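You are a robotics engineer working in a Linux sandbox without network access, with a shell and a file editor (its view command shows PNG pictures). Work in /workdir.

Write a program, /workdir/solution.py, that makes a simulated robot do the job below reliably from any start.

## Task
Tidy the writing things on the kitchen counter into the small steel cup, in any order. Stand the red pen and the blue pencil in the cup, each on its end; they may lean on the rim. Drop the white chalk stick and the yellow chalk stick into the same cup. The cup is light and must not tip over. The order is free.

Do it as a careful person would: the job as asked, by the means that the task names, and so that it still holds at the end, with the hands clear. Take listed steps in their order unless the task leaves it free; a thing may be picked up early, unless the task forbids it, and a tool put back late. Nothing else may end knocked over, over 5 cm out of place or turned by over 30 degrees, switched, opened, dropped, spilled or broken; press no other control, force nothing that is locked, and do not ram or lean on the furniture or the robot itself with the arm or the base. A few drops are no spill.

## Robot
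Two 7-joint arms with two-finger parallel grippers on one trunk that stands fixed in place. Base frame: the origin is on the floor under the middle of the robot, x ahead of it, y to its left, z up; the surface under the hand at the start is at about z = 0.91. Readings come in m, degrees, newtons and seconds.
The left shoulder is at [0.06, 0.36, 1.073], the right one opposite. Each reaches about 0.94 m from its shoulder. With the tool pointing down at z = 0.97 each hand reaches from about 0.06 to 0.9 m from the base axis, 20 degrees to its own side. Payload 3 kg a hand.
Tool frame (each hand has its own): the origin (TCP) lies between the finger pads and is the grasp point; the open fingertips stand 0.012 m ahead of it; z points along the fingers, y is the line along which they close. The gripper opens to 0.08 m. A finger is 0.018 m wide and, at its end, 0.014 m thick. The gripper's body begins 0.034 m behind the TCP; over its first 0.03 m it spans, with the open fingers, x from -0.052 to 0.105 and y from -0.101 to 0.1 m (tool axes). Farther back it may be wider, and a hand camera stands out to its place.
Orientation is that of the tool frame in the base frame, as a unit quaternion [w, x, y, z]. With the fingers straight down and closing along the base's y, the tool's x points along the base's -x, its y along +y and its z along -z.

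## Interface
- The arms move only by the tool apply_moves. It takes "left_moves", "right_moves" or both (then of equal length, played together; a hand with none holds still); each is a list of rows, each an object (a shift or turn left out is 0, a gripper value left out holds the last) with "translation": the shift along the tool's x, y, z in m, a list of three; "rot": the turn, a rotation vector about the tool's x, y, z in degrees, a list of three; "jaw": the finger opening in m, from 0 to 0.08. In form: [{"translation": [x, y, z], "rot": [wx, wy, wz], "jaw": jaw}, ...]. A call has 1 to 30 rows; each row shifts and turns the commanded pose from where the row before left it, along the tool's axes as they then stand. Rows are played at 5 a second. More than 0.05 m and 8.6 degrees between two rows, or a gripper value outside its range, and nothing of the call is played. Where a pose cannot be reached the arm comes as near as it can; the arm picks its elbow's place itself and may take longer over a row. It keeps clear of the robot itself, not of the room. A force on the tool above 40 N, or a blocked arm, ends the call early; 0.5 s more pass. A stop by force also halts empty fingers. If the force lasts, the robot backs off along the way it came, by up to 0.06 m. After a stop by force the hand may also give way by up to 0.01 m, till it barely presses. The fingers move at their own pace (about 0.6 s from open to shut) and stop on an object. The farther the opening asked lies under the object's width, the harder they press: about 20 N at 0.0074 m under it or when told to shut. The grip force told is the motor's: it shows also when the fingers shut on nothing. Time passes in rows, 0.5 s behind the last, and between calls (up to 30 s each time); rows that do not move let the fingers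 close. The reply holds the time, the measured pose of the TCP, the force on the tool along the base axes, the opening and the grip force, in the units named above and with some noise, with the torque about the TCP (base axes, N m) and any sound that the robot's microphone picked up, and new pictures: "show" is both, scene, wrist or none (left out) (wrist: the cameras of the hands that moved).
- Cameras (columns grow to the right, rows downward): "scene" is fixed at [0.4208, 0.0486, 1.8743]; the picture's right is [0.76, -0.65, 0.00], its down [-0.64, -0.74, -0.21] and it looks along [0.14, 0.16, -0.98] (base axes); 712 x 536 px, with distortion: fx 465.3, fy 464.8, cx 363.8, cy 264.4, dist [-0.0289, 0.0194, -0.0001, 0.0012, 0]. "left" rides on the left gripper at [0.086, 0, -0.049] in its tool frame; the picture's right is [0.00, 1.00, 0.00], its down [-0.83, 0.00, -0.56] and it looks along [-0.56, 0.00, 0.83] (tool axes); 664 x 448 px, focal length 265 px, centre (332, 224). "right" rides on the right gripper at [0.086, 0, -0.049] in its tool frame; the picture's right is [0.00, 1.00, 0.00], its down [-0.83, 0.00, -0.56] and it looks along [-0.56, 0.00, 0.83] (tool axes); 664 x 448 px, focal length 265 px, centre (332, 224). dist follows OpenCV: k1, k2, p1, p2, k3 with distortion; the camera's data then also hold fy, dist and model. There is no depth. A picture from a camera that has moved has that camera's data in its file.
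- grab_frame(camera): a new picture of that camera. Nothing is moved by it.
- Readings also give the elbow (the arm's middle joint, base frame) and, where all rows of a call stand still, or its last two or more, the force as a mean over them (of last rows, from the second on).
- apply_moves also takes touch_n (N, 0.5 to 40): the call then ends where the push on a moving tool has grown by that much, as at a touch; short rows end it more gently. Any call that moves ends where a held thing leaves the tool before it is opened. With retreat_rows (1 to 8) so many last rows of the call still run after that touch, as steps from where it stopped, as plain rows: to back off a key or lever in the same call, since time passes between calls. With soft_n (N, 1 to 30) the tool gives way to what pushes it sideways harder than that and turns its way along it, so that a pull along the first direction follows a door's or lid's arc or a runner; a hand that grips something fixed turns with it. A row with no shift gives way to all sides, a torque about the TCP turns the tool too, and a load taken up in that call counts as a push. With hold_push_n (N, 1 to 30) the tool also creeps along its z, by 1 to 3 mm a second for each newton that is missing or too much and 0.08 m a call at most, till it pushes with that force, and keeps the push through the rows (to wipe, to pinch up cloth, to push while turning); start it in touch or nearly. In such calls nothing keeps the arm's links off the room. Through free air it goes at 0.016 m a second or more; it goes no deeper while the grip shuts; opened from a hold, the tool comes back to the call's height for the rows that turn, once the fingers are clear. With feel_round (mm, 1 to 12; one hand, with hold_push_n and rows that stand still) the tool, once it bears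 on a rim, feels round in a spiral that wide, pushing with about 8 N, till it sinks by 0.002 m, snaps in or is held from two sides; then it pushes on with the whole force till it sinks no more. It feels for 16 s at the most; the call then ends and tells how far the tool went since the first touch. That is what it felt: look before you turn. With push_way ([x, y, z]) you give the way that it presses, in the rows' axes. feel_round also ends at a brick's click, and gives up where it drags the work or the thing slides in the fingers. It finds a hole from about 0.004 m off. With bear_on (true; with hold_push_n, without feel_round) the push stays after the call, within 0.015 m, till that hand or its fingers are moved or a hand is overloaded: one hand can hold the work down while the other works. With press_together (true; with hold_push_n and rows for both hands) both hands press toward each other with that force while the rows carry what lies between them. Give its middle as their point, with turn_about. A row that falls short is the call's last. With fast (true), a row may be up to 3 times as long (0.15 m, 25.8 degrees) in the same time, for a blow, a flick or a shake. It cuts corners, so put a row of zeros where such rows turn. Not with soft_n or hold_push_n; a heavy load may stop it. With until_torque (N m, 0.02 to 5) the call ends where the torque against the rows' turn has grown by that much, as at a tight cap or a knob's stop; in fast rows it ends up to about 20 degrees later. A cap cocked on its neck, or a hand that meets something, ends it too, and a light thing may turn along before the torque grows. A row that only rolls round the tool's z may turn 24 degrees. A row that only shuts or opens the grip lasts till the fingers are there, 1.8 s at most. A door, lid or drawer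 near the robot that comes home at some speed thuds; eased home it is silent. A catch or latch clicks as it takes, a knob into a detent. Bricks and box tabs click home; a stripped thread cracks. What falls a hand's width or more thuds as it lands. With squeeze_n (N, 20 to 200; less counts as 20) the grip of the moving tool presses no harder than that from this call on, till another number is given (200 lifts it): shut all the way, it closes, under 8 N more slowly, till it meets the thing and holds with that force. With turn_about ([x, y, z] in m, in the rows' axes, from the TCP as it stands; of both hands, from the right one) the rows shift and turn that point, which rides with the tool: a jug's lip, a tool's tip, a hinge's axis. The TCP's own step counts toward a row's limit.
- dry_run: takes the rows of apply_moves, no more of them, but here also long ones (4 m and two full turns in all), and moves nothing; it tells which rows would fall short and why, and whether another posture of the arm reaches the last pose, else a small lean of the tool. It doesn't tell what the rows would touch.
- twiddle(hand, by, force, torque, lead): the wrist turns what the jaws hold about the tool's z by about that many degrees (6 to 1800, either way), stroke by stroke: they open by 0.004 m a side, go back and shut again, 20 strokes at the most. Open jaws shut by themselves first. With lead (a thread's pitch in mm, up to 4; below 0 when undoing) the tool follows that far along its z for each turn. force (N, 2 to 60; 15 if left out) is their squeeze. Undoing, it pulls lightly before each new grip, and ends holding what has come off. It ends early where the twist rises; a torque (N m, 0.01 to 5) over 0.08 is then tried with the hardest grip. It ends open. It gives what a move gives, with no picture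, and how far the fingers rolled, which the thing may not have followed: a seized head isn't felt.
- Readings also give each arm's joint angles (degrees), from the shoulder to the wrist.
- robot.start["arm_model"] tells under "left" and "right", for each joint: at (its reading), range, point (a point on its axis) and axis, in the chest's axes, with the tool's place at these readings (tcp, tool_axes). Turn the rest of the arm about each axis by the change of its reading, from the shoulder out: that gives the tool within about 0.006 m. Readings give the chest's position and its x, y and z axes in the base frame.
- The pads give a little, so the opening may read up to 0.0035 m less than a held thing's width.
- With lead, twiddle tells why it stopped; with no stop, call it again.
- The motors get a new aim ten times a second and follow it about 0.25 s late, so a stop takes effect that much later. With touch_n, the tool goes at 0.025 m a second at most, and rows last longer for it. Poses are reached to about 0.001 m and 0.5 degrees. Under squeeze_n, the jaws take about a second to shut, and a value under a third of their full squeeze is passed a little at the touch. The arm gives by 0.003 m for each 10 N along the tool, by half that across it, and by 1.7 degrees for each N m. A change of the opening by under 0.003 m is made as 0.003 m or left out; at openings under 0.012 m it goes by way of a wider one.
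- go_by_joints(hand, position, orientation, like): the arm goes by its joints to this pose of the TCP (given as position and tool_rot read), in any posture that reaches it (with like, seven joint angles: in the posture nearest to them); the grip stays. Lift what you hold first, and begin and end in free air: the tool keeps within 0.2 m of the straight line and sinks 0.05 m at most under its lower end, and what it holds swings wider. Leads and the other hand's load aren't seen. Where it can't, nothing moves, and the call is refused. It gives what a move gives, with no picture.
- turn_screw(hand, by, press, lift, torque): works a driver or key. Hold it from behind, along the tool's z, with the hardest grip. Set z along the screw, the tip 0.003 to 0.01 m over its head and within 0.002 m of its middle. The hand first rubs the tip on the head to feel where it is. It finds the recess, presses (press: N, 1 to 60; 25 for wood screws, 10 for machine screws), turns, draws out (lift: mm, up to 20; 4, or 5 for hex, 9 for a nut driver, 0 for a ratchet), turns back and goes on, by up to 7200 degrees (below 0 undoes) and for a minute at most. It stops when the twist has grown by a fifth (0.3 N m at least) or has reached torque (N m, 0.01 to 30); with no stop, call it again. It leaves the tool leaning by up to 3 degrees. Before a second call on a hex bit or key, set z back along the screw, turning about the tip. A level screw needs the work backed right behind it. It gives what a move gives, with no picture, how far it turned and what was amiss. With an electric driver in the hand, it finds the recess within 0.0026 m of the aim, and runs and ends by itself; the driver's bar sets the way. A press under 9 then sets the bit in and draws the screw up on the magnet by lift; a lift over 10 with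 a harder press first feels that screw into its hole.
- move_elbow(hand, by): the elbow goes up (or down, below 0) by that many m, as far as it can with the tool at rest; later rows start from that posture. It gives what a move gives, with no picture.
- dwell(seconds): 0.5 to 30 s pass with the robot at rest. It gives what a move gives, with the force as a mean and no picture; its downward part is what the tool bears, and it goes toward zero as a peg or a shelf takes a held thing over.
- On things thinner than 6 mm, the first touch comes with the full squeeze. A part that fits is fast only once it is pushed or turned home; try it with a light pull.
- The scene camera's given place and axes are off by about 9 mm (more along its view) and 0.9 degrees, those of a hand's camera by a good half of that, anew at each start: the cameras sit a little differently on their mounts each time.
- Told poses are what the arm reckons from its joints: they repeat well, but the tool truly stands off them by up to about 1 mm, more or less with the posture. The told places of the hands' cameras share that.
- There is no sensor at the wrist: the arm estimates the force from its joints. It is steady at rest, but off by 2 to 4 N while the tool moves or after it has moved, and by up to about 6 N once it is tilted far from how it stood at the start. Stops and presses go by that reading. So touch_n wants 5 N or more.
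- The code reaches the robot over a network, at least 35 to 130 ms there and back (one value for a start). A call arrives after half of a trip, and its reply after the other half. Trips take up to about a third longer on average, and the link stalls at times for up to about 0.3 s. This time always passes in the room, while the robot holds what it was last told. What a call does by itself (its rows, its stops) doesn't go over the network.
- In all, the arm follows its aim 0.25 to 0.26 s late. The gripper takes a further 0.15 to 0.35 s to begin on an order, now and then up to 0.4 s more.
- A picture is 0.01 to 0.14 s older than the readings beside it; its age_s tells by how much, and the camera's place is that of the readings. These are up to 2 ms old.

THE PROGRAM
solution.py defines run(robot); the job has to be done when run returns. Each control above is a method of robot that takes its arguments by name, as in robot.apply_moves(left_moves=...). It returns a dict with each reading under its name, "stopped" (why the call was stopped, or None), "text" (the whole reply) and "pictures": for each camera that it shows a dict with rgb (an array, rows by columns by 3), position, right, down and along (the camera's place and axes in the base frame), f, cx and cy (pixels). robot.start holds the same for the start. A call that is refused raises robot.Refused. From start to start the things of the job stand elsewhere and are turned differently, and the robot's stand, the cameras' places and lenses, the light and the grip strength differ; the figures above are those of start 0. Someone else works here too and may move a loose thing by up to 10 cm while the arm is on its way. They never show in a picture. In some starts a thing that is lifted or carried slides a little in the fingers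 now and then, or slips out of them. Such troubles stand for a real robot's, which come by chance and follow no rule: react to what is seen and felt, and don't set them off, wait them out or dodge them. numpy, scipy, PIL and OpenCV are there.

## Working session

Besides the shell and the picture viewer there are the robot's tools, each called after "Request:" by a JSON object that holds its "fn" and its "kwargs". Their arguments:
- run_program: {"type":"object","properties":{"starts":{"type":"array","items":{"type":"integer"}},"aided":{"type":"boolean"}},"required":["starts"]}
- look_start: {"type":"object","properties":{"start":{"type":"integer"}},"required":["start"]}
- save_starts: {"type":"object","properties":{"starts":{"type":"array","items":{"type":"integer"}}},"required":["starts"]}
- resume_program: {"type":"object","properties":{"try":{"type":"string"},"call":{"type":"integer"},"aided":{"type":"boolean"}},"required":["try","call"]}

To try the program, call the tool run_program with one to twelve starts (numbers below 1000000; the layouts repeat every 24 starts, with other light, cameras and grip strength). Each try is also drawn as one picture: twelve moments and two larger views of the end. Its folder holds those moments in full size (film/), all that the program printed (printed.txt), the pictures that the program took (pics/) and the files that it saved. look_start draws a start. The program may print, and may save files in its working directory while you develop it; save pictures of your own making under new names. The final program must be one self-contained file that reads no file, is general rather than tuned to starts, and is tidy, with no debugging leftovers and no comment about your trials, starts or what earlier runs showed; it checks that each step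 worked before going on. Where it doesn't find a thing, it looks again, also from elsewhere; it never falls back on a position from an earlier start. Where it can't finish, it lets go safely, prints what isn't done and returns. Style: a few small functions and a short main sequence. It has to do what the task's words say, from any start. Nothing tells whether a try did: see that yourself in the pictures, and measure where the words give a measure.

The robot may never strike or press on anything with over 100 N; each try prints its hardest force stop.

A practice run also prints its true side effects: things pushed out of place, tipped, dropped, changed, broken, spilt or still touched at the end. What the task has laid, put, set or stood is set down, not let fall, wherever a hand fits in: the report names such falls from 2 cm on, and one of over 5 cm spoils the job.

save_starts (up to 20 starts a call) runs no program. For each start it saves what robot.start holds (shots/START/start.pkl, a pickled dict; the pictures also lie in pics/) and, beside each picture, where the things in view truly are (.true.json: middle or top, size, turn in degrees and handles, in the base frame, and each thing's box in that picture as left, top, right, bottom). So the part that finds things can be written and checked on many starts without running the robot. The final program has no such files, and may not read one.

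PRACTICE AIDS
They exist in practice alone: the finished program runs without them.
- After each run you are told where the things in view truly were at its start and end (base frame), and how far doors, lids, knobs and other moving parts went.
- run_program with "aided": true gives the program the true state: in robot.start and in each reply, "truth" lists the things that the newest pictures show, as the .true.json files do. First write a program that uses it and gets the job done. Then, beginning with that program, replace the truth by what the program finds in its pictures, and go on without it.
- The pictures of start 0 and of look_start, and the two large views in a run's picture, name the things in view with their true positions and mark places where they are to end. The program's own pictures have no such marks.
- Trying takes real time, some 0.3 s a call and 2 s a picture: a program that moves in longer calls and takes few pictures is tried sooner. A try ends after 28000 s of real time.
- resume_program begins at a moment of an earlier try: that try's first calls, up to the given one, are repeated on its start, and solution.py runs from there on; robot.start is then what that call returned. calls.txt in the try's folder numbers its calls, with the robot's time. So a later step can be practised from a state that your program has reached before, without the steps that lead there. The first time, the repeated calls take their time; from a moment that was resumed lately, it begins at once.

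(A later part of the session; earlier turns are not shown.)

```bash
cd /workdir; ls; ls dev dev/parts runs | head -100; cat runs/007_start17/notes.txt; cat runs/007_start17/printed.txt
```

```text
dev
pics
runs
shots
solution.py
start0
dev:
base.py
build.sh
cal_main.py
cam.py
errors.pkl
harness.py
kin0.py
layouts.pkl
lib.py
logview.py
mont.py
old
parts
proto_main.py
sheet.py
t_cal.py
t_cover.py
t_cup.py
t_find.py
t_held.py
t_marg.py
t_plan.py
t_prof.py
t_rim.py
t_stand.py
t_tint.py
t_white.py
t_wv.py
v

dev/parts:
a_head.py
b_geom.py
c_plan.py
d_view.py
e_find.py
f_arm.py
g_main.py

runs:
003_start0
004_start0
004_start1
005_start10
005_start11
005_start12
005_start13
005_start2
005_start3
005_start4
005_start5
005_start6
005_start7
005_start8
005_start9
006_start10
006_start11
006_start12
006_start13
006_start2
006_start3
006_start4
006_start5
006_start6
006_start7
006_start8
006_start9
007_start0
007_start17
007_start5
[0 t=0] travel [0 0 0 0 0 0 0 0 0 0 0 0 0 0 0] to [-32. -43.   0. 128.   0.  95. -32.]
[0 t=4] follow left err [-0.6  0.2  0.2] 0.2 w 0.0799 ([0.6, -1.3, -0.1], 0.0) [ -5. -46. -16. 128. -11.  97. -18.]
[0 t=4] travel [0 0 0 0 0 0 0 0 0 0 0 0 0 0 0 0 0 0 0 0 0] to [-32. -43.   0. 128.   0.  95. -32.]
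[0 t=9] follow right err [ 0.3 -0.9  0.2] 0.3 w 0.0799 ([0.6, 0.8, 1.5], 0.0) [  4. -48. -21. 127. -15.  99. -12.]
[1 t=10] travel [0 0 0 0 0 0 0 0 0 0 0 0 0 0 0] to [  9. -27.  -0. 137.  -2.  60.   9.]
[1 t=14] follow left err [ 0.1 -0.6  0.6] 0.3 w 0.0799 ([1.6, -0.9, -0.5], 0.1) [  4. -27.   4. 136.   1.  60.   7.]
[2 t=14] travel [0 0 0 0 0 0 0 0 0 0] to [-0. 13.  7. 94. 21. 84. 63.]
[2 t=18] follow left err [-0.2 -0.1  0. ] 0.2 w 0.0799 ([1.0, -0.2, 0.1], 0.0) [ 2. 13.  5. 94. 22. 84. 62.]
[3 t=18] travel [0 0 0 0 0 0 0 0 0 0 0 0 0 0 0 0 0 0] to [ 16.  14.  -6.  90. -18.  92. -48.]
[3 t=22] follow left err [-0.1  0.   0.2] 0.3 w 0.0799 ([1.1, -0.2, 0.5], 0.1) [  1.  15.  11.  90. -21.  93. -46.]
[4 t=22] travel [0 0 0 0 0 0 0 0 0 0 0 0 0 0 0 0 0 0 0] to [-32. -43.   0. 128.   0.  95. -32.]
[4 t=27] follow left err [0.7 0.  0.3] 0.2 w 0.0799 ([1.2, 1.3, -0.3], 0.1) [-17. -44.  -9. 128.  -6.  96. -24.]
[4 t=28] travel [0 0 0 0 0 0 0 0 0 0 0 0 0 0 0] to [  9. -27.  -0. 137.  -2.  60.   9.]
[4 t=32] follow right err [0.7 0.1 0.9] 0.3 w 0.0799 ([1.3, 0.4, 1.1], 0.1) [ 15. -27.  -6. 136.  -5.  60.  11.]
[5 t=32] travel [0 0 0 0 0 0 0 0 0 0] to [-0. 13.  7. 94. 21. 84. 63.]
[5 t=36] follow right err [-0.1 -0.2  0.5] 0.2 w 0.0799 ([-0.7, 0.5, 2.9], 0.1) [11. 12. -5. 94. 24. 85. 61.]
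[6 t=36] travel [0 0 0 0 0 0 0 0 0 0 0 0 0 0 0 0 0 0] to [ 16.  14.  -6.  90. -18.  92. -48.]
[6 t=40] follow right err [ 0.2  0.2 -0.4] 0.3 w 0.0799 ([0.2, 0.7, 0.8], 0.0) [  9.  14.   2.  90. -19.  92. -47.]
[7 t=40] travel [0 0 0 0 0 0 0 0 0 0 0 0 0 0 0 0 0 0 0] to [-32. -43.   0. 128.   0.  95. -32.]
[7 t=45] follow right err [-0.4  1.3  0.9] 0.2 w 0.0799 ([-0.3, 0.0, 0.3], 0.0) [ -9. -45. -13. 128. -10.  97. -19.]
[7 t=45] error scene [  9.6  -6.6 -10.6] [-0.85  0.4   0.37] [214, 228, 224, 197, 218, 206, 241, 244, 277, 222, 246, 247]
[7 t=45] error left [-1.2 -3.6 -3.3] [-0.5  -0.04  0.42] 
[7 t=45] error right [1.5 0.2 4.2] [-0.31  0.29  0.21] 
[8 t=45] cup [0.5429 0.1982 0.    ]
[8 t=45] lying blue pencil 0.8 [ 0.4531 -0.2121  0.914 ] 119.0
[8 t=45] lying red pen 0.9 [0.6366 0.0687 0.915 ] -4.0
[8 t=45] lying yellow chalk 0.9 [ 0.4582 -0.0802  0.915 ] -124.0
[8 t=45] lying white chalk 0.9 [0.6278 0.2453 0.915 ] 101.0
[8 t=45] MOVE white chalk left (32, 0, 0.06) 0.1 RELAY
[8 t=54] travel [0 0 0 0 0 0 0 0 0 0 0 0 0 0 0 0 0 0 0 0 0] to [-12.   5.  14. 123.  39.  52.  78.]
[8 t=60] follow left err [-0.4 -0.6 -0.9] 0.4 w 0.0228 ([1.6, -0.5, 0.5], 0.1) [-14.   5.  16. 123.  39.  52.  78.]
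[9 t=60] hover 0.98 [-0.7 -0.7  0. ]
[9 t=62] follow left err [-0.4  0.6  0.2] 0.6 w 0.0228 ([2.5, -0.8, 0.8], 0.0) [-13.  13.  16. 126.  43.  43.  70.]
[9 t=63] follow left err [-0.2 -0.5 -0.2] 0.5 w 0.0228 ([1.9, -0.2, 0.7], 0.1) [-13.  15.  17. 126.  44.  41.  70.]
[10 t=63] still white chalk 0.87 [0.6 0.6]
[10 t=65] shut 0.0096 ([2.0, 0.0, 0.9], 19.4) [-0.2 -0.5 -0.1]
[10 t=65] travel [4 6 6 6 5 5 5 5 4 2 1 1 0 0 0] to [15. 25. 14. 97. 31. 48. 98.]
[10 t=69] follow left err [-0.1 -0.4  0.2] 0.3 w 0.0096 ([2.7, 0.0, -0.6], 19.0) [ 9. 34. 22. 95. 25. 41. 99.]
[10 t=70] follow left err [-0.2  0.6  0.1] 0.4 w 0.0096 ([0.6, -1.0, 1.1], 18.8) [ 9. 36. 22. 95. 26. 40. 97.]
[10 t=72] follow left err [ 0.3 -0.3 -0.4] 0.4 w 0.0096 ([1.2, -1.5, 1.4], 19.2) [ 9. 37. 22. 95. 25. 38. 97.]
[10 t=75] follow left err [-0.2  0.3  0.6] 0.0 w 0.0238 ([1.6, -1.7, -1.5], 0.0) [  8.  26.  22.  98.  26.  46. 100.]
[10 t=75] travel [0 0 0 0 0 0 0 0 0 0 0 0 0 0 0 0 0 0 0 0 0 0 0 0 0 0 0 0 0 0] to [-32. -43.   0. 128.   0.  95. -32.]
[10 t=83] follow left err [ 0.  -1.5  1.8] 0.3 w 0.0238 ([1.0, -1.3, 0.5], 0.0) [ -7. -46. -14. 128. -10.  97. -18.]
[11 t=83] cup [0.5428 0.1982 0.    ]
[11 t=83] lying blue pencil 0.79 [ 0.4531 -0.2118  0.914 ] 120.0
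[11 t=83] lying red pen 0.9 [0.6366 0.0687 0.915 ] -4.0
[11 t=83] lying yellow chalk 0.89 [ 0.4584 -0.0802  0.915 ] -125.0
[11 t=83] lying white chalk 0.88 [ 0.6805 -0.0493  0.915 ] 90.0
[11 t=83] MOVE blue pencil right (39, 0, 0.105) 0.1 
[11 t=91] travel [0 0 0 0 0 0 0 0 0 0 0 0 0 0 0 0 0 0 0] to [ -6.  -8.   9. 136.  37.  75.  46.]
[11 t=95] follow right err [ 1.2 -0.5  0. ] 0.2 w 0.0221 ([-0.5, 1.1, 2.4], 0.1) [ -3.  -8.   7. 136.  37.  75.  47.]
[12 t=95] hover 0.88 [-0.4 -0.8  0. ]
[12 t=97] follow right err [0.2 0.1 0.3] 0.2 w 0.0221 ([-1.0, 0.7, 3.5], 0.2) [ -2.   0.   7. 140.  40.  64.  40.]
[12 t=99] follow right err [-0.3  0.9 -0.1] 0.2 w 0.0221 ([-1.7, 0.7, 4.1], 0.1) [ -2.   2.   7. 140.  40.  62.  39.]
[13 t=99] still blue pencil 0.78 [1.2 1. ]
[13 t=101] shut 0.0059 ([-1.7, 0.6, 4.1], 27.6) [-0.3  0.8 -0.1]
[13 t=101] placing -0.18 foot [ -6. -14.   4.] rise [0.3  0.17 0.94]
[13 t=101] travel [2 3 3 3 2 2 2 1 1 0 0 0 0 0 0 0 0 0 1 1 1] to [ 55.  19.  -6.  96. -14.  36.  30.]
[13 t=106] follow right err [-1.  -0.4  0.3] 0.1 w 0.0059 ([0.9, -0.1, 1.1], 27.4) [ 28.  21.  24.  96. -30.  39.  39.]
[14 t=106] held 0.62 [[-0.0, 1.0, -0.0], [0.0, -0.0, -0.0]] cup 0.76 [-0.2 -0.2  0. ] centre [0.5542 0.1948 1.0927]
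[14 t=108] follow right err [-0.2  0.1 -0.4] 0.2 w 0.0059 ([0.4, 0.7, 1.4], 18.4) [ 30.  28.  23.  85. -31.  42.  37.]
[14 t=113] follow right err [-0.3  0.4  0.5] 0.2 w 0.0059 ([1.3, 0.3, 1.6], 18.8) [ 32.  28.  19.  98. -37.  30.  45.]
[15 t=116] follow right err [-0.2  0.  -0.6] 0.2 w 0.0221 ([0.5, 0.2, 1.6], 0.1) [ 28.  12.  24. 108. -28.  35.  41.]
[15 t=116] travel [0 0 0 0 0 0 0 0 0 0 0 0 0 0 0 0 0 0 0 0 0 0 0 0 0 0 0 0 0 0 0 0] to [-32. -43.   0. 128.   0.  95. -32.]
[15 t=124] follow right err [0.7 0.  1.2] 0.3 w 0.0221 ([0.2, 0.6, 1.5], 0.1) [ 11. -50. -24. 127. -19. 100.  -8.]
[16 t=124] cup [0.5429 0.1982 0.    ]
[16 t=124] lying blue pencil 0.09 [0.7214 0.057  0.914 ] -9.0
[16 t=124] standing blue pencil 0.71 [[78.0, 32.0, 132.0], [-32.0, -13.0, 3.0]]
[16 t=124] lying red pen 0.9 [0.6365 0.0688 0.915 ] -4.0
[16 t=124] lying yellow chalk 0.9 [ 0.4582 -0.0801  0.915 ] -125.0
[16 t=124] lying white chalk 0.88 [ 0.6803 -0.0495  0.915 ] 90.0
[16 t=124] MOVE red pen left (25, 0, 0.105) 0.3 
[16 t=130] travel [ 0  0  0  0  0  0  0  0  0  0  0  0  0  0  1  3  5  7  9 11 13 15 17 19 21 21 21] to [ 22.  44.   2.  58.   7. 102.  20.]
[16 t=139] STOP stopped in row 7 (left hand): the force on the tool passed its limit at 60 N (the readings are from after the stop); the commanded pose is now the measured one t: 139.0 left_position: [0.5008, 0.1323, 0.9838] left_tool_rot: [0.685, -0.059, -0.658, -0.309] left_wrist_force: [0.8, -2.7, 3.0] left_ft_torque: [-0.76, -0.24, -0.09] left_width: 0.0238 left_grasp_force: 0.1 left_joint angles: [23.2, 69.9, 10.7, 41.6, -4.9, 166.4, 24.7] left_elbow: [0.3521, 0.2179
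[16 t=139] follow left err [-162.4   61.4  -41.9] 74.9 w 0.0238 ([0.8, -2.7, 3.0], 0.1) [ 23.  70.  11.  42.  -5. 166.  25.]
[16 t=139] SETBACK the left arm stopped short: stopped in row 7 (left hand): the force on the tool passed its limit at 60 N (the readings are from after the stop); the commanded pose is now the measured one [0.5008 0.1323 0.9838]
[16 t=139] travel [3 5 5 5 5 4 2 0 0 0 0 0 0 0 0 0 0 0 0 0 0 0 0] to [-32. -43.   0. 128.   0.  95. -32.]
[16 t=145] follow left err [ 1.   1.6 -0.1] 1.3 w 0.0238 ([1.7, -1.0, 0.1], 0.0) [-13. -44. -11. 127.  -8.  97. -22.]
[17 t=145] cup [0.5426 0.2091 0.    ]
[17 t=145] lying blue pencil 0.04 [ 0.5957 -0.2982  0.914 ] -179.0
[17 t=145] standing blue pencil 0.72 [[54.0, 63.0, 134.0], [-29.0, -19.0, 3.0]]
[17 t=145] lying red pen 0.9 [0.6366 0.0688 0.915 ] -4.0
[17 t=145] lying yellow chalk 0.9 [ 0.4583 -0.0803  0.915 ] -125.0
[17 t=145] lying white chalk 0.89 [ 0.6806 -0.0506  0.915 ] -91.0
[17 t=145] MOVE red pen left (32, 20, 0.105) 0.8 
[17 t=151] travel [ 0  0  0  0  0  0  0  0  0  0  0  0  0  0  0  1  3  5  7  9 11 13 15 17 19 21 21] to [ 16.  45.   6.  56.  15. 104.  37.]
[17 t=159] follow left err [-113.4   19.1   67.6] 36.6 w 0.0307 ([1.5, -2.4, 1.5], 0.1) [ 19.  61.  18.  26.   4. 153.  47.]
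[17 t=159] SETBACK the left arm stopped short: out of reach [0.5504 0.091  1.0935]
[17 t=159] travel [0 0 0 0 0 0 0 0 0 0 0 0 0 0 0 0 0 0 0 0 0 0 0] to [-32. -43.   0. 128.   0.  95. -32.]
[17 t=165] follow left err [0.5 0.7 0.3] 0.3 w 0.0307 ([1.9, -2.0, -0.1], 0.0) [-11. -45. -12. 128.  -9.  96. -21.]
[18 t=165] cup [0.5427 0.2091 0.    ]
[18 t=165] lying blue pencil 0.09 [0.6338 0.3064 0.914 ] -147.0
[18 t=165] standing blue pencil 0.73 [[51.0, 59.0, 142.0], [-25.0, -15.0, 3.0]]
[18 t=165] lying red pen 0.89 [0.6366 0.0686 0.915 ] -4.0
[18 t=165] lying yellow chalk 0.9 [ 0.4582 -0.0801  0.915 ] -125.0
[18 t=165] lying white chalk 0.88 [ 0.6802 -0.0491  0.915 ] 90.0
[18 t=165] MOVE red pen right (25, -20, 0.105) 0.9 
[18 t=171] travel [0 0 0 0 0 0 0 0 0 0 0 0 0 0 0 0 0 0 0 0 0 0 0 0 0 0 0 0 0 0] to [ 54.  21. -12. 101. -24.  51. -98.]
[18 t=179] follow right err [-0.   0.2  0.3] 0.2 w 0.031 ([1.0, -1.2, 1.1], 0.0) [ 49.  21.  -6. 101. -27.  52. -97.]
[19 t=179] hover 0.91 [-0.6 -1.   0. ]
[19 t=180] follow right err [ 0.  -0.5 -0.7] 0.3 w 0.031 ([1.6, -1.5, 0.5], 0.0) [ 48.  30.  -7. 100. -29.  45. -92.]
[19 t=182] follow right err [-0.2 -0.1  0.4] 0.3 w 0.031 ([0.3, -0.6, 1.3], 0.1) [ 48.  31.  -6. 101. -29.  43. -91.]
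[20 t=182] still red pen 0.83 [1.  1.5]
[20 t=184] shut 0.0089 ([0.2, -1.0, 2.8], 18.5) [-0.1 -0.2  0.4]
[20 t=184] placing 0.6 foot [  7. -17.   4.] rise [0.16 0.13 0.98]
[20 t=184] travel [2 3 3 3 2 2 1 1 0 0 0 0 0 0 0] to [ 17.  23.  26.  96.  59.  43. -85.]
[20 t=188] follow right err [-0.3 -0.4 -0.4] 0.3 w 0.0089 ([0.0, 0.5, 2.8], 18.5) [ 24.  22.  17.  96.  63.  45. -86.]
[21 t=188] held 0.63 [[0.0, 0.0, 0.0], [0.0, -1.0, 0.0]] cup 0.56 [-0.2  1.9  0. ] centre [0.5753 0.1726 1.0785]
[21 t=190] follow right err [-0.6  0.4  0.2] 0.3 w 0.0089 ([-0.8, -0.1, 4.2], 18.3) [ 27.  27.  18.  90.  60.  42. -83.]
[21 t=194] follow right err [-0.4 -0.8  0.4] 0.2 w 0.0089 ([-1.1, 1.0, 4.2], 18.5) [ 25.  30.  21.  97.  68.  37. -95.]
[22 t=198] follow right err [-0.1 -0.2  0.6] 0.0 w 0.0221 ([-1.0, 1.0, 2.7], 0.1) [ 18.  16.  19. 105.  66.  46. -92.]
[22 t=198] travel [0 0 0 0 0 0 0 0 0 0 0 0 0 0 0 0 0 0 0 0 0 0 0 0 0 0 0 0 0 0 0] to [-32. -43.   0. 128.   0.  95. -32.]
[22 t=206] follow right err [-1.2  0.4 -0.5] 0.2 w 0.0221 ([0.4, 0.5, 1.7], 0.1) [-28. -44.  -2. 128.  -1.  95. -30.]
[23 t=206] cup [0.5422 0.2092 0.    ]
[23 t=206] lying blue pencil 0.14 [0.6104 0.3028 0.914 ] -138.0
[23 t=206] standing blue pencil 0.6 [[50.0, 63.0, 143.0], [-21.0, -14.0, 3.0]]
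[23 t=206] lying red pen 0.21 [ 0.2942 -0.6624  0.915 ] -180.0
[23 t=206] standing red pen 0.54 [[34.0, 39.0, 116.0], [-16.0, -30.0, 3.0]]
[23 t=206] lying yellow chalk 0.9 [ 0.4583 -0.0801  0.915 ] -125.0
[23 t=206] lying white chalk 0.85 [ 0.6809 -0.0491  0.915 ] 91.0
[23 t=206] MOVE yellow chalk right (39, 0, 0.06) 0.0 
[23 t=214] travel [0 0 0 0 0 0 0 0 0 0 0 0 0 0 0 0 0 0 0 0 0 0 0 0] to [ 43.  20.  -3.  97.  -9. 101. -14.]
[23 t=220] follow right err [-0.2  0.  -1.1] 0.4 w 0.0251 ([-0.5, -0.6, 0.7], 0.0) [  6.  26.  40.  96. -20. 104.  -3.]
[24 t=220] hover 0.96 [ 0.  -0.1  0. ]
[24 t=222] follow right err [ 0.3 -0.3  0.2] 0.3 w 0.0251 ([-0.1, 0.6, 0.1], 0.0) [  6.  32.  40. 100. -24.  95.   0.]
[24 t=224] follow right err [0.1 0.3 0.1] 0.4 w 0.0251 ([-0.5, -0.3, 1.1], 0.2) [  6.  33.  39. 101. -25.  94.   1.]
[25 t=224] still yellow chalk 0.91 [0.3 0.4]
[25 t=226] shut 0.0099 ([-0.5, -0.2, 1.1], 18.4) [0.2 0.3 0.2]
[25 t=226] placing 2.07 foot [-19.   4.  55.] rise [0.22 0.13 0.97]
[25 t=226] travel [2 2 2 2 1 1 0 0 0 0 0 0 0 0] to [ 64.  16. -12. 108. -25.  24.  43.]
[25 t=230] follow right err [-0.8 -0.2  1.6] 0.4 w 0.0096 ([0.9, -1.3, 1.9], 18.7) [ 18.  20.  38. 106. -50.  32.  58.]
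[26 t=230] held 0.8 [[0.0, 0.0, 1.0], [0.0, 0.0, 1.0]] cup 0.6 [-0.5 -0.7  0. ] centre [0.5042 0.2027 1.0471]
[26 t=231] follow right err [ 0.1  0.1 -0.6] 0.2 w 0.0096 ([0.6, 0.5, 1.8], 18.0) [ 21.  28.  36.  97. -51.  35.  56.]
[26 t=234] follow right err [ 0.2 -0.5 -0.2] 0.4 w 0.0096 ([0.2, 0.4, 1.9], 17.7) [ 22.  28.  33. 100. -55.  31.  61.]
[27 t=237] follow right err [-0.6  0.6 -0.1] 0.0 w 0.0215 ([0.6, 0.1, 2.1], 0.1) [ 16.  11.  40. 111. -40.  33.  53.]
[27 t=237] travel [0 0 0 0 0 0 0 0 0 0 0 0 0 0 0 0 0 0 0 0 0 0 0 0 0 0 0 0 0 0 0 0] to [-32. -43.   0. 128.   0.  95. -32.]
[27 t=245] follow right err [0.3 0.  1.2] 0.5 w 0.0215 ([-0.9, -0.5, 1.5], 0.1) [  4. -48. -20. 128. -15.  98. -12.]
[28 t=245] cup [0.5422 0.2091 0.    ]
[28 t=245] lying blue pencil 0.12 [0.6102 0.3029 0.914 ] -138.0
[28 t=245] standing blue pencil 0.6 [[51.0, 67.0, 135.0], [-22.0, -22.0, 3.0]]
[28 t=245] lying red pen 0.21 [ 0.2921 -0.1837  0.915 ] 180.0
[28 t=245] standing red pen 0.63 [[42.0, 41.0, 110.0], [-23.0, -27.0, 3.0]]
[28 t=245] lying yellow chalk 0.05 [0.3122 0.1888 0.915 ] 85.0
[28 t=245] lying white chalk 0.88 [ 0.6805 -0.0497  0.915 ] 90.0
[28 t=245] MOVE white chalk right (39, 0, 0.06) 0.1 
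[28 t=254] travel [0 0 0 0 0 0 0 0 0 0 0 0 0 0 0 0 0 0 0 0 0 0 0 0 0 0 0] to [  0.  20.  19. 105.  41.  50.  82.]
[28 t=261] follow right err [0.3 0.  1.2] 0.5 w 0.0248 ([0.5, 1.0, 2.6], 0.0) [ 14.  20.   4. 104.  47.  54.  79.]
[29 t=261] hover 0.94 [ 0.1 -0.4  0. ]
[29 t=262] follow right err [ 0.4 -0.7  0.2] 0.2 w 0.0248 ([-0.7, 0.9, 2.3], 0.1) [ 14.  28.   5. 103.  50.  47.  73.]
[29 t=264] follow right err [0.2 0.4 0. ] 0.2 w 0.0248 ([-0.1, 0.9, 3.2], 0.0) [ 14.  30.   5. 103.  51.  46.  72.]
[30 t=264] still white chalk 0.83 [0.4 0.5]
[30 t=266] shut 0.0099 ([-0.2, 0.8, 3.2], 18.7) [ 0.2  0.3 -0.1]
[30 t=266] placing 1.76 foot [-19.   4.  55.] rise [0.22 0.13 0.97]
[30 t=266] travel [2 3 3 3 2 2 1 0 0 0 0 0 2 2 2 2 1] to [ 64.  16. -12. 108. -25.  24.  43.]
[30 t=274] follow right err [-1.7 -0.4  1. ] 0.2 w 0.0096 ([0.5, -0.1, 1.3], 17.8) [ 49.  16.   4. 108. -34.  26.  49.]
[31 t=274] held 0.85 [[-2.0, 0.0, -1.0], [-2.0, 0.0, -1.0]] cup 0.6 [-0.5 -0.7  0. ] centre [0.5037 0.2025 1.0491]
[31 t=276] follow right err [ 0.8 -0.5 -0.8] 0.1 w 0.0096 ([0.9, 0.4, 1.7], 17.8) [ 48.  23.   4.  99. -31.  27.  45.]
[31 t=278] follow right err [-0.   0.5  0.6] 0.1 w 0.0096 ([0.3, 0.6, 2.1], 17.6) [ 49.  24.   2. 103. -35.  23.  49.]
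[32 t=282] follow right err [-0.  -0.1 -0. ] 0.0 w 0.0215 ([0.5, -0.5, 0.8], 0.1) [ 49.   8.   5. 112. -30.  30.  47.]
[32 t=282] travel [0 0 0 0 0 0 0 0 0 0 0 0 0 0 0 0 0 0 0 0 0 0 0 0 0 0 0 0 0 0 0 0] to [-32. -43.   0. 128.   0.  95. -32.]
[32 t=290] follow right err [1.3 0.  1.7] 0.3 w 0.0215 ([0.2, 1.9, 1.9], 0.1) [ 34. -59. -32. 125. -29. 108.   6.]
[33 t=290] cup [0.5427 0.2094 0.    ]
[33 t=290] lying blue pencil 0.05 [0.3233 0.2315 0.914 ] -90.0
[33 t=290] standing blue pencil 0.56 [[52.0, 58.0, 147.0], [-17.0, -13.0, 3.0]]
[33 t=290] lying red pen 0.21 [ 0.371  -0.6625  0.915 ] -0.0
[33 t=290] standing red pen 0.66 [[43.0, 35.0, 113.0], [-23.0, -27.0, 3.0]]
[33 t=290] lying yellow chalk 0.08 [0.5527 0.2831 0.915 ] 90.0
[33 t=290] lying white chalk 0.49 [ 0.6108 -0.3001  0.915 ] -177.0
[33 t=290] cpu 52.381440698
Looking again: the left arm stopped short: stopped in row 7 (left hand): the force on the tool passed its limit at 60 N (the readings are from after the stop); the commanded pose is now the measured one.
Looking again: the left arm stopped short: out of reach.
The pen, the pencil and both chalk sticks are in the cup.
```

```bash
cd /workdir/dev/parts; cat a_*.py b_*.py c_*.py
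```

```text
"""Tidy a pen, a pencil and two chalk sticks into a steel cup.

The cameras are first calibrated on the counter's speckles. Then, stick by stick: look
at the counter, grip the stick near one end with the hand tilted, swing it nearly
upright, lower it into the cup and let go. After any setback the counter is looked at
anew. Lengths are in metres, angles in degrees.
"""
from collections import Counter, namedtuple
from itertools import combinations, product, tee

import cv2
import numpy as np
from scipy.optimize import least_squares
from scipy.spatial import cKDTree
from scipy.spatial.transform import Rotation

COUNTER = 0.91
FLOOR_Z, RIM_Z, RIM_RADIUS = COUNTER + 0.004, COUNTER + 0.075, 0.038  # of the cup
MIDDLE, REACH = np.array([0.7, 0.0, 0.0]), (0.4, 0.75)  # the area that is searched
UP = np.array([0.0, 0.0, 1.0])

# A tint is a colour's contrast with the counter: lightness, red over green, green over blue.
BLUE, RED, YELLOW = (-0.08, -0.27, -0.42), (-0.04, 0.58, -0.04), (0.08, 0.07, 0.73)
WHITE, BLACK, WOOD, PINK = (0.25, -0.08, -0.05), (-0.25, -0.05, -0.06), (0, 0.13, 0.2), (0.04, 0.26, -0.03)

# hold: from the grip to the end that goes in first (the foot); stands: on the cup's floor;
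# sure: the score at which it counts as seen; bands: (from, to, radius, tint), the main one first
Stick = namedtuple("Stick", "name length radius hold stands sure bands")
STICKS = [
    Stick("blue pencil", 0.175, 0.004, 0.105, True, 0.4,
          ((-0.063, 0.074, 0.0037, BLUE), (0.074, 0.081, 0.0028, WOOD), (-0.087, -0.077, 0.0037, PINK))),
    Stick("red pen", 0.142, 0.005, 0.105, True, 0.45, ((-0.062, 0.021, 0.0048, RED), (0.021, 0.053, 0.0043, BLACK))),
    Stick("yellow chalk", 0.075, 0.005, 0.06, False, 0.45, ((-0.038, 0.038, 0.0053, YELLOW),)),
    Stick("white chalk", 0.075, 0.005, 0.06, False, 0.68, ((-0.038, 0.038, 0.0053, WHITE),)),
]


def reversed_stick(stick):
    return stick._replace(bands=tuple((-stop, -start, radius, tint) for start, stop, radius, tint in stick.bands))


# ---------------------------------------------------------------- geometry

def unit(vectors):
    return vectors / np.linalg.norm(vectors, axis=-1, keepdims=True)


def turn(axis, angle):
    """Rotation matrices about unit axes."""
    return Rotation.from_rotvec(np.radians(angle)[..., None] * np.asarray(axis)).as_matrix()


def level(heading):
    """Level unit vectors with the given headings."""
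    angle = np.radians(heading)
    return np.stack([np.cos(angle), np.sin(angle), 0 * angle], -1)


def heading_of(vector):
    return np.degrees(np.arctan2(vector[..., 1], vector[..., 0]))


def tool_axes(heading, tilt):
    """Tool pointing down, its camera on the heading's side, its fingers tilted that way."""
    return turn(UP, heading) @ turn([0, -1, 0], tilt) @ np.diag([1.0, -1.0, -1.0])


def angle_between(a, b):
    return np.degrees(Rotation.from_matrix(a @ np.swapaxes(b, -1, -2)).magnitude())


def lying_ends(stick, places):
    """The ends of a stick on the counter at each of the places (x, y, heading)."""
    centres = np.c_[places[:, :2], np.full(len(places), COUNTER + stick.radius)]
    return centres[:, None] + level(places[:, 2])[:, None] * [[-stick.length / 2], [stick.length / 2]]


def beads(a, b, radius, count):
    """Spheres (x, y, z, radius) in a row from a to b."""
    return np.c_[np.linspace(a, b, count), np.full(count, radius)]


BODY = np.vstack(
    [beads([0, -0.085, z], [0, 0.085, z], 0.023, 9) for z in (-0.056, -0.09)]
    + [beads([-0.04, -0.008, -0.057], [-0.04, 0.008, -0.057], 0.015, 2),
       beads([0.03, 0, -0.095], [0.07, 0, -0.075], 0.012, 3), [[0.094, 0, -0.06, 0.024]],
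       beads([0, 0, -0.13], [0, 0, -0.28], 0.052, 4), beads([0, -0.07, -0.13], [0, 0.07, -0.13], 0.035, 2)])


def fingers(opening):
    """Spheres that fill the two fingers, in the tool frame."""
    return np.array([(x, side * (opening / 2 + y), z, radius) for side in (-1, 1) for x in (-0.003, 0.003)
                     for y, z, radius in ((0.007, 0.006, 0.008), (0.012, -0.008, 0.009), (0.018, -0.024, 0.011))])


def placed(spheres, position, axes):
    """Spheres of the tool frame at each of many poses."""
    centres = position[:, None] + spheres[:, :3] @ np.swapaxes(axes, -1, -2)
    return np.dstack([centres, np.broadcast_to(spheres[:, 3], centres.shape[:2])])


def over_counter(spheres):
    return (spheres[..., 2] - spheres[..., 3]).min(-1) - COUNTER


def distance_to_axis(points, cup):
    return np.hypot(points[..., 0] - cup[0], points[..., 1] - cup[1])


def distance_to_stick(points, ends):
    span, offsets = ends[1] - ends[0], points - ends[0]
    return np.linalg.norm(offsets - np.clip(offsets @ span / (span @ span), 0, 1)[..., None] * span, axis=-1)


class Obstacles(namedtuple("Obstacles", "cup standing flat")):
    """The cup, the ends of the sticks that stand in it, and points on the flat things that lie about."""

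    def gap(self, spheres):
        """Free distance between each set of spheres and the cup with its sticks."""
        centres = spheres[..., :3]
        gap = np.hypot(distance_to_axis(centres, self.cup) - RIM_RADIUS, np.maximum(0, centres[..., 2] - RIM_Z)) - 0.001
        for ends in self.standing:
            gap = np.minimum(gap, distance_to_stick(centres, ends) - 0.005)
        return (gap - spheres[..., 3]).min(-1)

    def flat_gap(self, spheres):
        return (cKDTree(self.flat).query(spheres[..., :3], distance_upper_bound=0.15)[0] - spheres[..., 3]).min(-1)

    def without(self, ends):
        return self._replace(flat=self.flat[distance_to_stick(self.flat, ends) > 0.013])


class Kinematics:
    """One arm's joints; every method takes many poses at once."""

    def __init__(self, model, chest):
        self.model = {key: np.array(value) for key, value in model.items()}
        self.chest = np.array(chest)
        self.shoulder = self.chest + self.model["point"][1]
        self.low, self.high = self.model["range"].T + np.outer([1, -1], [12] * 6 + [8])
        self.low[3] = 40  # a straighter elbow can flip over and lock

    def forward(self, joints):
        """Tool positions and axes, and the joints' points and axes."""
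        axes, origin, points, hinges = np.eye(3)[None].repeat(len(joints), 0), self.chest, [], []
        for point, hinge, angle in zip(self.model["point"], self.model["axis"], (joints - self.model["at"]).T):
            points.append(origin + axes @ point)
            hinges.append(axes @ hinge)
            axes = axes @ turn(hinge, angle)
            origin = points[-1] - axes @ point
        return origin + axes @ self.model["tcp"], axes @ self.model["tool_axes"].T, np.stack(points, 1), np.stack(hinges, 1)

    def inverse(self, position, axes, joints):
        """Joint angles near the given ones that reach the poses, and whether they do."""
        joints = np.broadcast_to(joints, (len(position), 7))
        for step in range(30):
            at, at_axes, points, hinges = self.forward(joints)
            error = np.hstack([position - at, 0.2 * Rotation.from_matrix(axes @ np.swapaxes(at_axes, 1, 2)).as_rotvec()])
            jacobian = np.dstack([np.cross(hinges, at[:, None] - points), 0.2 * hinges])
            ease = 0.004 * (step < 22) * (np.clip(joints, self.low + 15, self.high - 15) - joints)
            rest = error - np.einsum("nj,njk->nk", ease, jacobian)
            normal = np.swapaxes(jacobian, 1, 2) @ jacobian + 1e-4 * np.eye(6)
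            change = ease + (jacobian @ np.linalg.solve(normal, rest[..., None]))[..., 0]
            change /= np.maximum(1, np.abs(change).max(1, keepdims=True) / 0.4)
            joints = np.clip(joints + np.degrees(change), self.low, self.high)
        return joints, np.linalg.norm(error, axis=1) < 0.001

    def posture(self, position, axes):
        """Elbow-up joint angles that reach the poses, and whether they do."""
        joints = np.tile([0.0, 30, 0, 90, 0, 70, 0], (len(position), 1))
        joints[:, 0] = heading_of(position - 0.2 * axes[..., 2] - self.shoulder) * self.model["axis"][0, 2]
        _, at_axes, _, hinges = self.forward(joints)
        roll = (heading_of(axes[..., 1]) - heading_of(at_axes[..., 1])) * np.sign(hinges[:, 6, 2])
        middle = self.model["range"][6].mean()
        joints[:, 6] = (roll - middle + 180) % 360 - 180 + middle
        return self.inverse(position, axes, joints)

    def links(self, joints):
        """Spheres round the elbow, the forearm and the wrist."""
        _, _, points, hinges = self.forward(joints)
        elbow, wrist, across = points[:, 3], points[:, 5], 0.06 * hinges[:, 5]
        centres = [elbow + share * (wrist - elbow) for share in (0, 0.25, 0.5, 0.75, 1)] + [wrist + across, wrist - across]
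        return np.dstack([np.stack(centres, 1), np.full((len(joints), 7), 0.065)])

    def strain(self, joints):
        """Grows near the joints' limits, with the elbow swung out and with the wrist straight."""
        near = np.maximum(0, 25 - np.minimum(joints - self.low, self.high - joints)) / 25
        return (near ** 2).sum(1) + (joints[:, 2] / 90) ** 2 + np.maximum(0, 1 - joints[:, 5] / 25) ** 2


# ---------------------------------------------------------------- planning

# ends: (top, foot) on the counter; held: the same in the tool frame; choice: (tilt, skew, hold)
Grip = namedtuple("Grip", "cost arm stick ends held choice position axes hover opening joints")
Placing = namedtuple("Placing", "cost position axes entry lookout joints")
Move = namedtuple("Move", "grip stop obstacles")  # stop: the grip that lays the stick down again, or None for the cup
RELEASE = 0.022  # the opening that lets a stick go


def held_beads(stick, held):
    inset = stick.radius * unit(held[1] - held[0])
    return beads(held[0] + inset, held[1] - inset, stick.radius, 16)


def arm_cost(arm, path, axes, obstacles):
    """Cost for the arm itself of passing the positions in path (infinite where it cannot), and its last joint angles."""
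    cost, joints = 0, None
    for position in path:
        joints, reached = arm.posture(position, axes) if joints is None else arm.inverse(position, axes, joints)
        links = arm.links(joints)
        free = np.minimum(obstacles.gap(links), over_counter(links)) > 0.012
        cost = np.maximum(cost, np.where(reached & free, arm.strain(joints), np.inf))
    return cost, joints


def plan_grips(arm, stick, places, choices, obstacles):
    """The possible grips for each of the places (pairs of ends) and choices, best first."""
    ends, (tilt, skew, hold) = np.repeat(places, len(choices), 0), np.tile(np.transpose(choices), len(places))
    heading, slant = heading_of(ends[:, 1] - ends[:, 0]), np.radians(skew)
    point = ends[:, 1] - level(heading) * hold[:, None]
    axes = tool_axes(heading + skew, tilt)
    position = point - 0.006 * axes[..., 2]
    position[:, 2] = COUNTER + 0.001 + 0.012 * np.cos(np.radians(tilt)) + 0.009 * np.sin(np.radians(tilt))
    opening = 0.014 + (2 * stick.radius + 0.018 * np.abs(np.sin(slant))) / np.cos(slant)
    # The closing fingers turn a skew stick into line.
    lined_up = point[:, None] + level(heading + skew)[:, None] * np.c_[hold - stick.length, hold][..., None]
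    held = (lined_up - position[:, None]) @ axes
    outward = (position - arm.shoulder) * [1, 1, 0]
    hover = position + 0.1 * UP - outward * np.clip(0.2 * (np.linalg.norm(outward, axis=1, keepdims=True) - 0.6), 0, 0.03)
    cost, joints = arm_cost(arm, [position, hover], axes, obstacles)
    cost += (skew / 25) ** 2 + ((tilt - 35) / 20) ** 2 + 2 * (hold != stick.hold)
    grips, flat = [], obstacles._replace(flat=obstacles.flat[distance_to_axis(obstacles.flat, point.mean(0)) < 0.45])
    for i in np.flatnonzero(np.isfinite(cost)):
        way = np.vstack([position[i], np.linspace(position[i] + 0.02 * UP, hover[i], 6)])
        hand = placed(np.vstack([BODY, fingers(opening[i])]), way, axes[i])
        load = placed(held_beads(stick, held[i]), way, axes[i])
        gap, load_gap = obstacles.gap(hand).min(), obstacles.gap(load).min()
        if gap > 0.001 and load_gap > -0.005 and over_counter(placed(BODY, way, axes[i])).min() > 0.006:
            crowding = np.maximum(0, [0.012 - gap, 0.008 - load_gap, 0.01 - flat.flat_gap(np.hstack([hand, load])[0])]).sum()
            grips.append(Grip(cost[i] + 300 * crowding, arm, stick, ends[i], held[i], choices[i % len(choices)],
                              position[i], axes[i], hover[i], opening[i], joints[i]))
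    return sorted(grips, key=lambda grip: grip.cost)


def plan_placing(arm, stick, held, obstacles):
    """The best way to lower the held stick into the cup, leaning away from the hand, or None."""
    foot, along = held[1], unit(held[1] - held[0])
    shifts = np.vstack([np.zeros(3), 0.009 * level(np.arange(0, 360, 60)), 0.018 * level(np.arange(15, 360, 30))])
    leans, heights = ((12, 20), (0.004,)) if stick.stands else ((0, 15), (0.025, 0.035, 0.045, 0.055))
    swing, side, lean, height, shift = np.array(list(product(
        range(-80, 81, 20), (-50, 0, 50), leans, heights, range(len(shifts))))).T
    facing = heading_of(obstacles.cup - arm.shoulder) + swing
    upright = tool_axes(facing + 180, np.full(len(facing), -np.degrees(np.arctan2(along[0], along[2]))))
    axes = turn(level(facing + side + 90), lean) @ upright
    rise = -(axes @ along) / np.cos(np.radians(lean))[:, None]
    depth = (RIM_Z - FLOOR_Z - height)[:, None]
    low = obstacles.cup + shifts[shift.astype(int)] + UP * RIM_Z - (UP + rise) * depth / 2
    position = low - axes @ foot
    entry = position + rise * (depth + 0.02)
    lookout = entry + 0.005 * UP - 0.04 * level(facing)
    way = [position + share * (entry - position) for share in (0, 0.3, 0.6, 1)] + [lookout]
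    hand = np.vstack([BODY, fingers(RELEASE)])
    hand_gap = np.min([obstacles.gap(placed(hand, at, axes)) for at in way + [position - 0.03 * axes[..., 2]]], 0)
    stick_gap = np.min([obstacles.gap(placed(held_beads(stick, held), at, axes)) for at in way], 0)
    fall_gap = np.min([obstacles.gap(np.c_[low - share * height[:, None] * UP, 0 * height + stick.radius][:, None])
                       for share in (0.33, 0.67, 1)], 0)
    cost = (200 * np.maximum(0, 0.012 - hand_gap) + 200 * np.maximum(0, 0.012 - stick_gap) + 100 * np.maximum(0, 0.004 - fall_gap)
            + 30 * height + (swing / 80) ** 2 + 0.2 * (side / 50) ** 2 + stick.stands * (1 - level(facing + side)[:, 0] - lean / 40))
    free = (hand_gap > 0.003) & (stick_gap > 0.002) & (over_counter(placed(BODY, position, axes)) > 0.018)
    best = np.flatnonzero(free)[np.argsort(cost[free])][:400]
    if not len(best):
        return None
    extra, joints = arm_cost(arm, [position[best], entry[best], lookout[best]], axes[best], obstacles)
    total = cost[best] + extra
    i = best[total.argmin()]
    return Placing(total.min(), position[i], axes[i], entry[i], lookout[i], joints[total.argmin()]) if np.isfinite(total.min()) else None


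def all_grips(arms, stick, ends, obstacles, failures):
    """The possible grips of either arm at either end, best first; those that failed before count as worse."""
    choices = list(product((-10, 10, 25, 32, 39), (0, -20, 20, -40, 40, -55, 55), (stick.hold, stick.length - 0.01)))
    grips = [grip._replace(cost=grip.cost + failures[stick.name, arm.side, grip.choice])
             for arm, (model, place) in product(arms, [(stick, ends), (reversed_stick(stick), ends[::-1])])
             for grip in plan_grips(arm, model, [place], choices, obstacles)]
    return sorted(grips, key=lambda grip: grip.cost)


def direct_move(grips, obstacles):
    """The best of the grips that take the stick straight into the cup, or None."""
    best, lowest, tried = None, np.inf, set()
    for grip in grips:
        tilt, _, hold = grip.choice
        if (grip.arm, tilt) not in tried and hold == grip.stick.hold and tilt > 20 and grip.cost + 0.5 < lowest:
            tried.add((grip.arm, tilt))
            placing = plan_placing(grip.arm, grip.stick, grip.held, obstacles)
            if placing and grip.cost + placing.cost < lowest:
                best, lowest = Move(grip, None, obstacles), grip.cost + placing.cost
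    return best


def relay_move(grips, obstacles):
    """A grip that takes the stick to a free place between the arms, where it is easier to take, or None."""
    for grip in grips[:6]:
        ends = lying_ends(grip.stick, np.array(list(product((0.68, 0.74), np.arange(-0.3, 0.31, 0.05), range(0, 360, 45)))))
        middles = np.c_[ends.mean(1), np.zeros(len(ends))][:, None]
        room = np.minimum(obstacles.flat_gap(middles), obstacles.gap(middles) - 0.08)
        room[distance_to_axis(middles[:, 0], grip.ends.mean(0)) < 0.06] = -1
        tilt, _, hold = grip.choice
        stops = plan_grips(grip.arm, grip.stick, ends[room > min(0.1, room.max() - 0.01)], [(tilt, 0, hold)], obstacles)
        if stops:
            return Move(grip, min(stops, key=lambda stop: stop.cost + 20 * abs(stop.position[1])), obstacles)
    return None


def next_move(arms, lying, obstacles, failures):
    """What to do next with the sticks that lie on the counter, or None."""
    foot = obstacles.cup + FLOOR_Z * UP
    leaning = [np.array([foot, foot + 0.095 * level(heading) + 0.13 * UP]) for heading in (-30, 0, 30)]
    for stick, ends in list(lying.items())[1:]:  # first clear away what the pen and pencil would come to overhang
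        if next(iter(lying)).stands and distance_to_axis(ends, obstacles.cup).min() < 0.16:
            around = obstacles.without(ends)
            later = all_grips(arms, stick, ends, around._replace(standing=leaning), Counter())
            if not later or later[0].cost > 5:
                move = relay_move(all_grips(arms, stick, ends, around, failures), around)
                if move:
                    return move
    for stick, ends in lying.items():
        around = obstacles.without(ends)
        grips = all_grips(arms, stick, ends, around, failures)
        easy = [grip for grip in grips if grip.cost < grips[0].cost + 6]
        move = direct_move(easy, around) or relay_move(easy, around) or direct_move(grips, around)
        if move:
            return move
    return None
```

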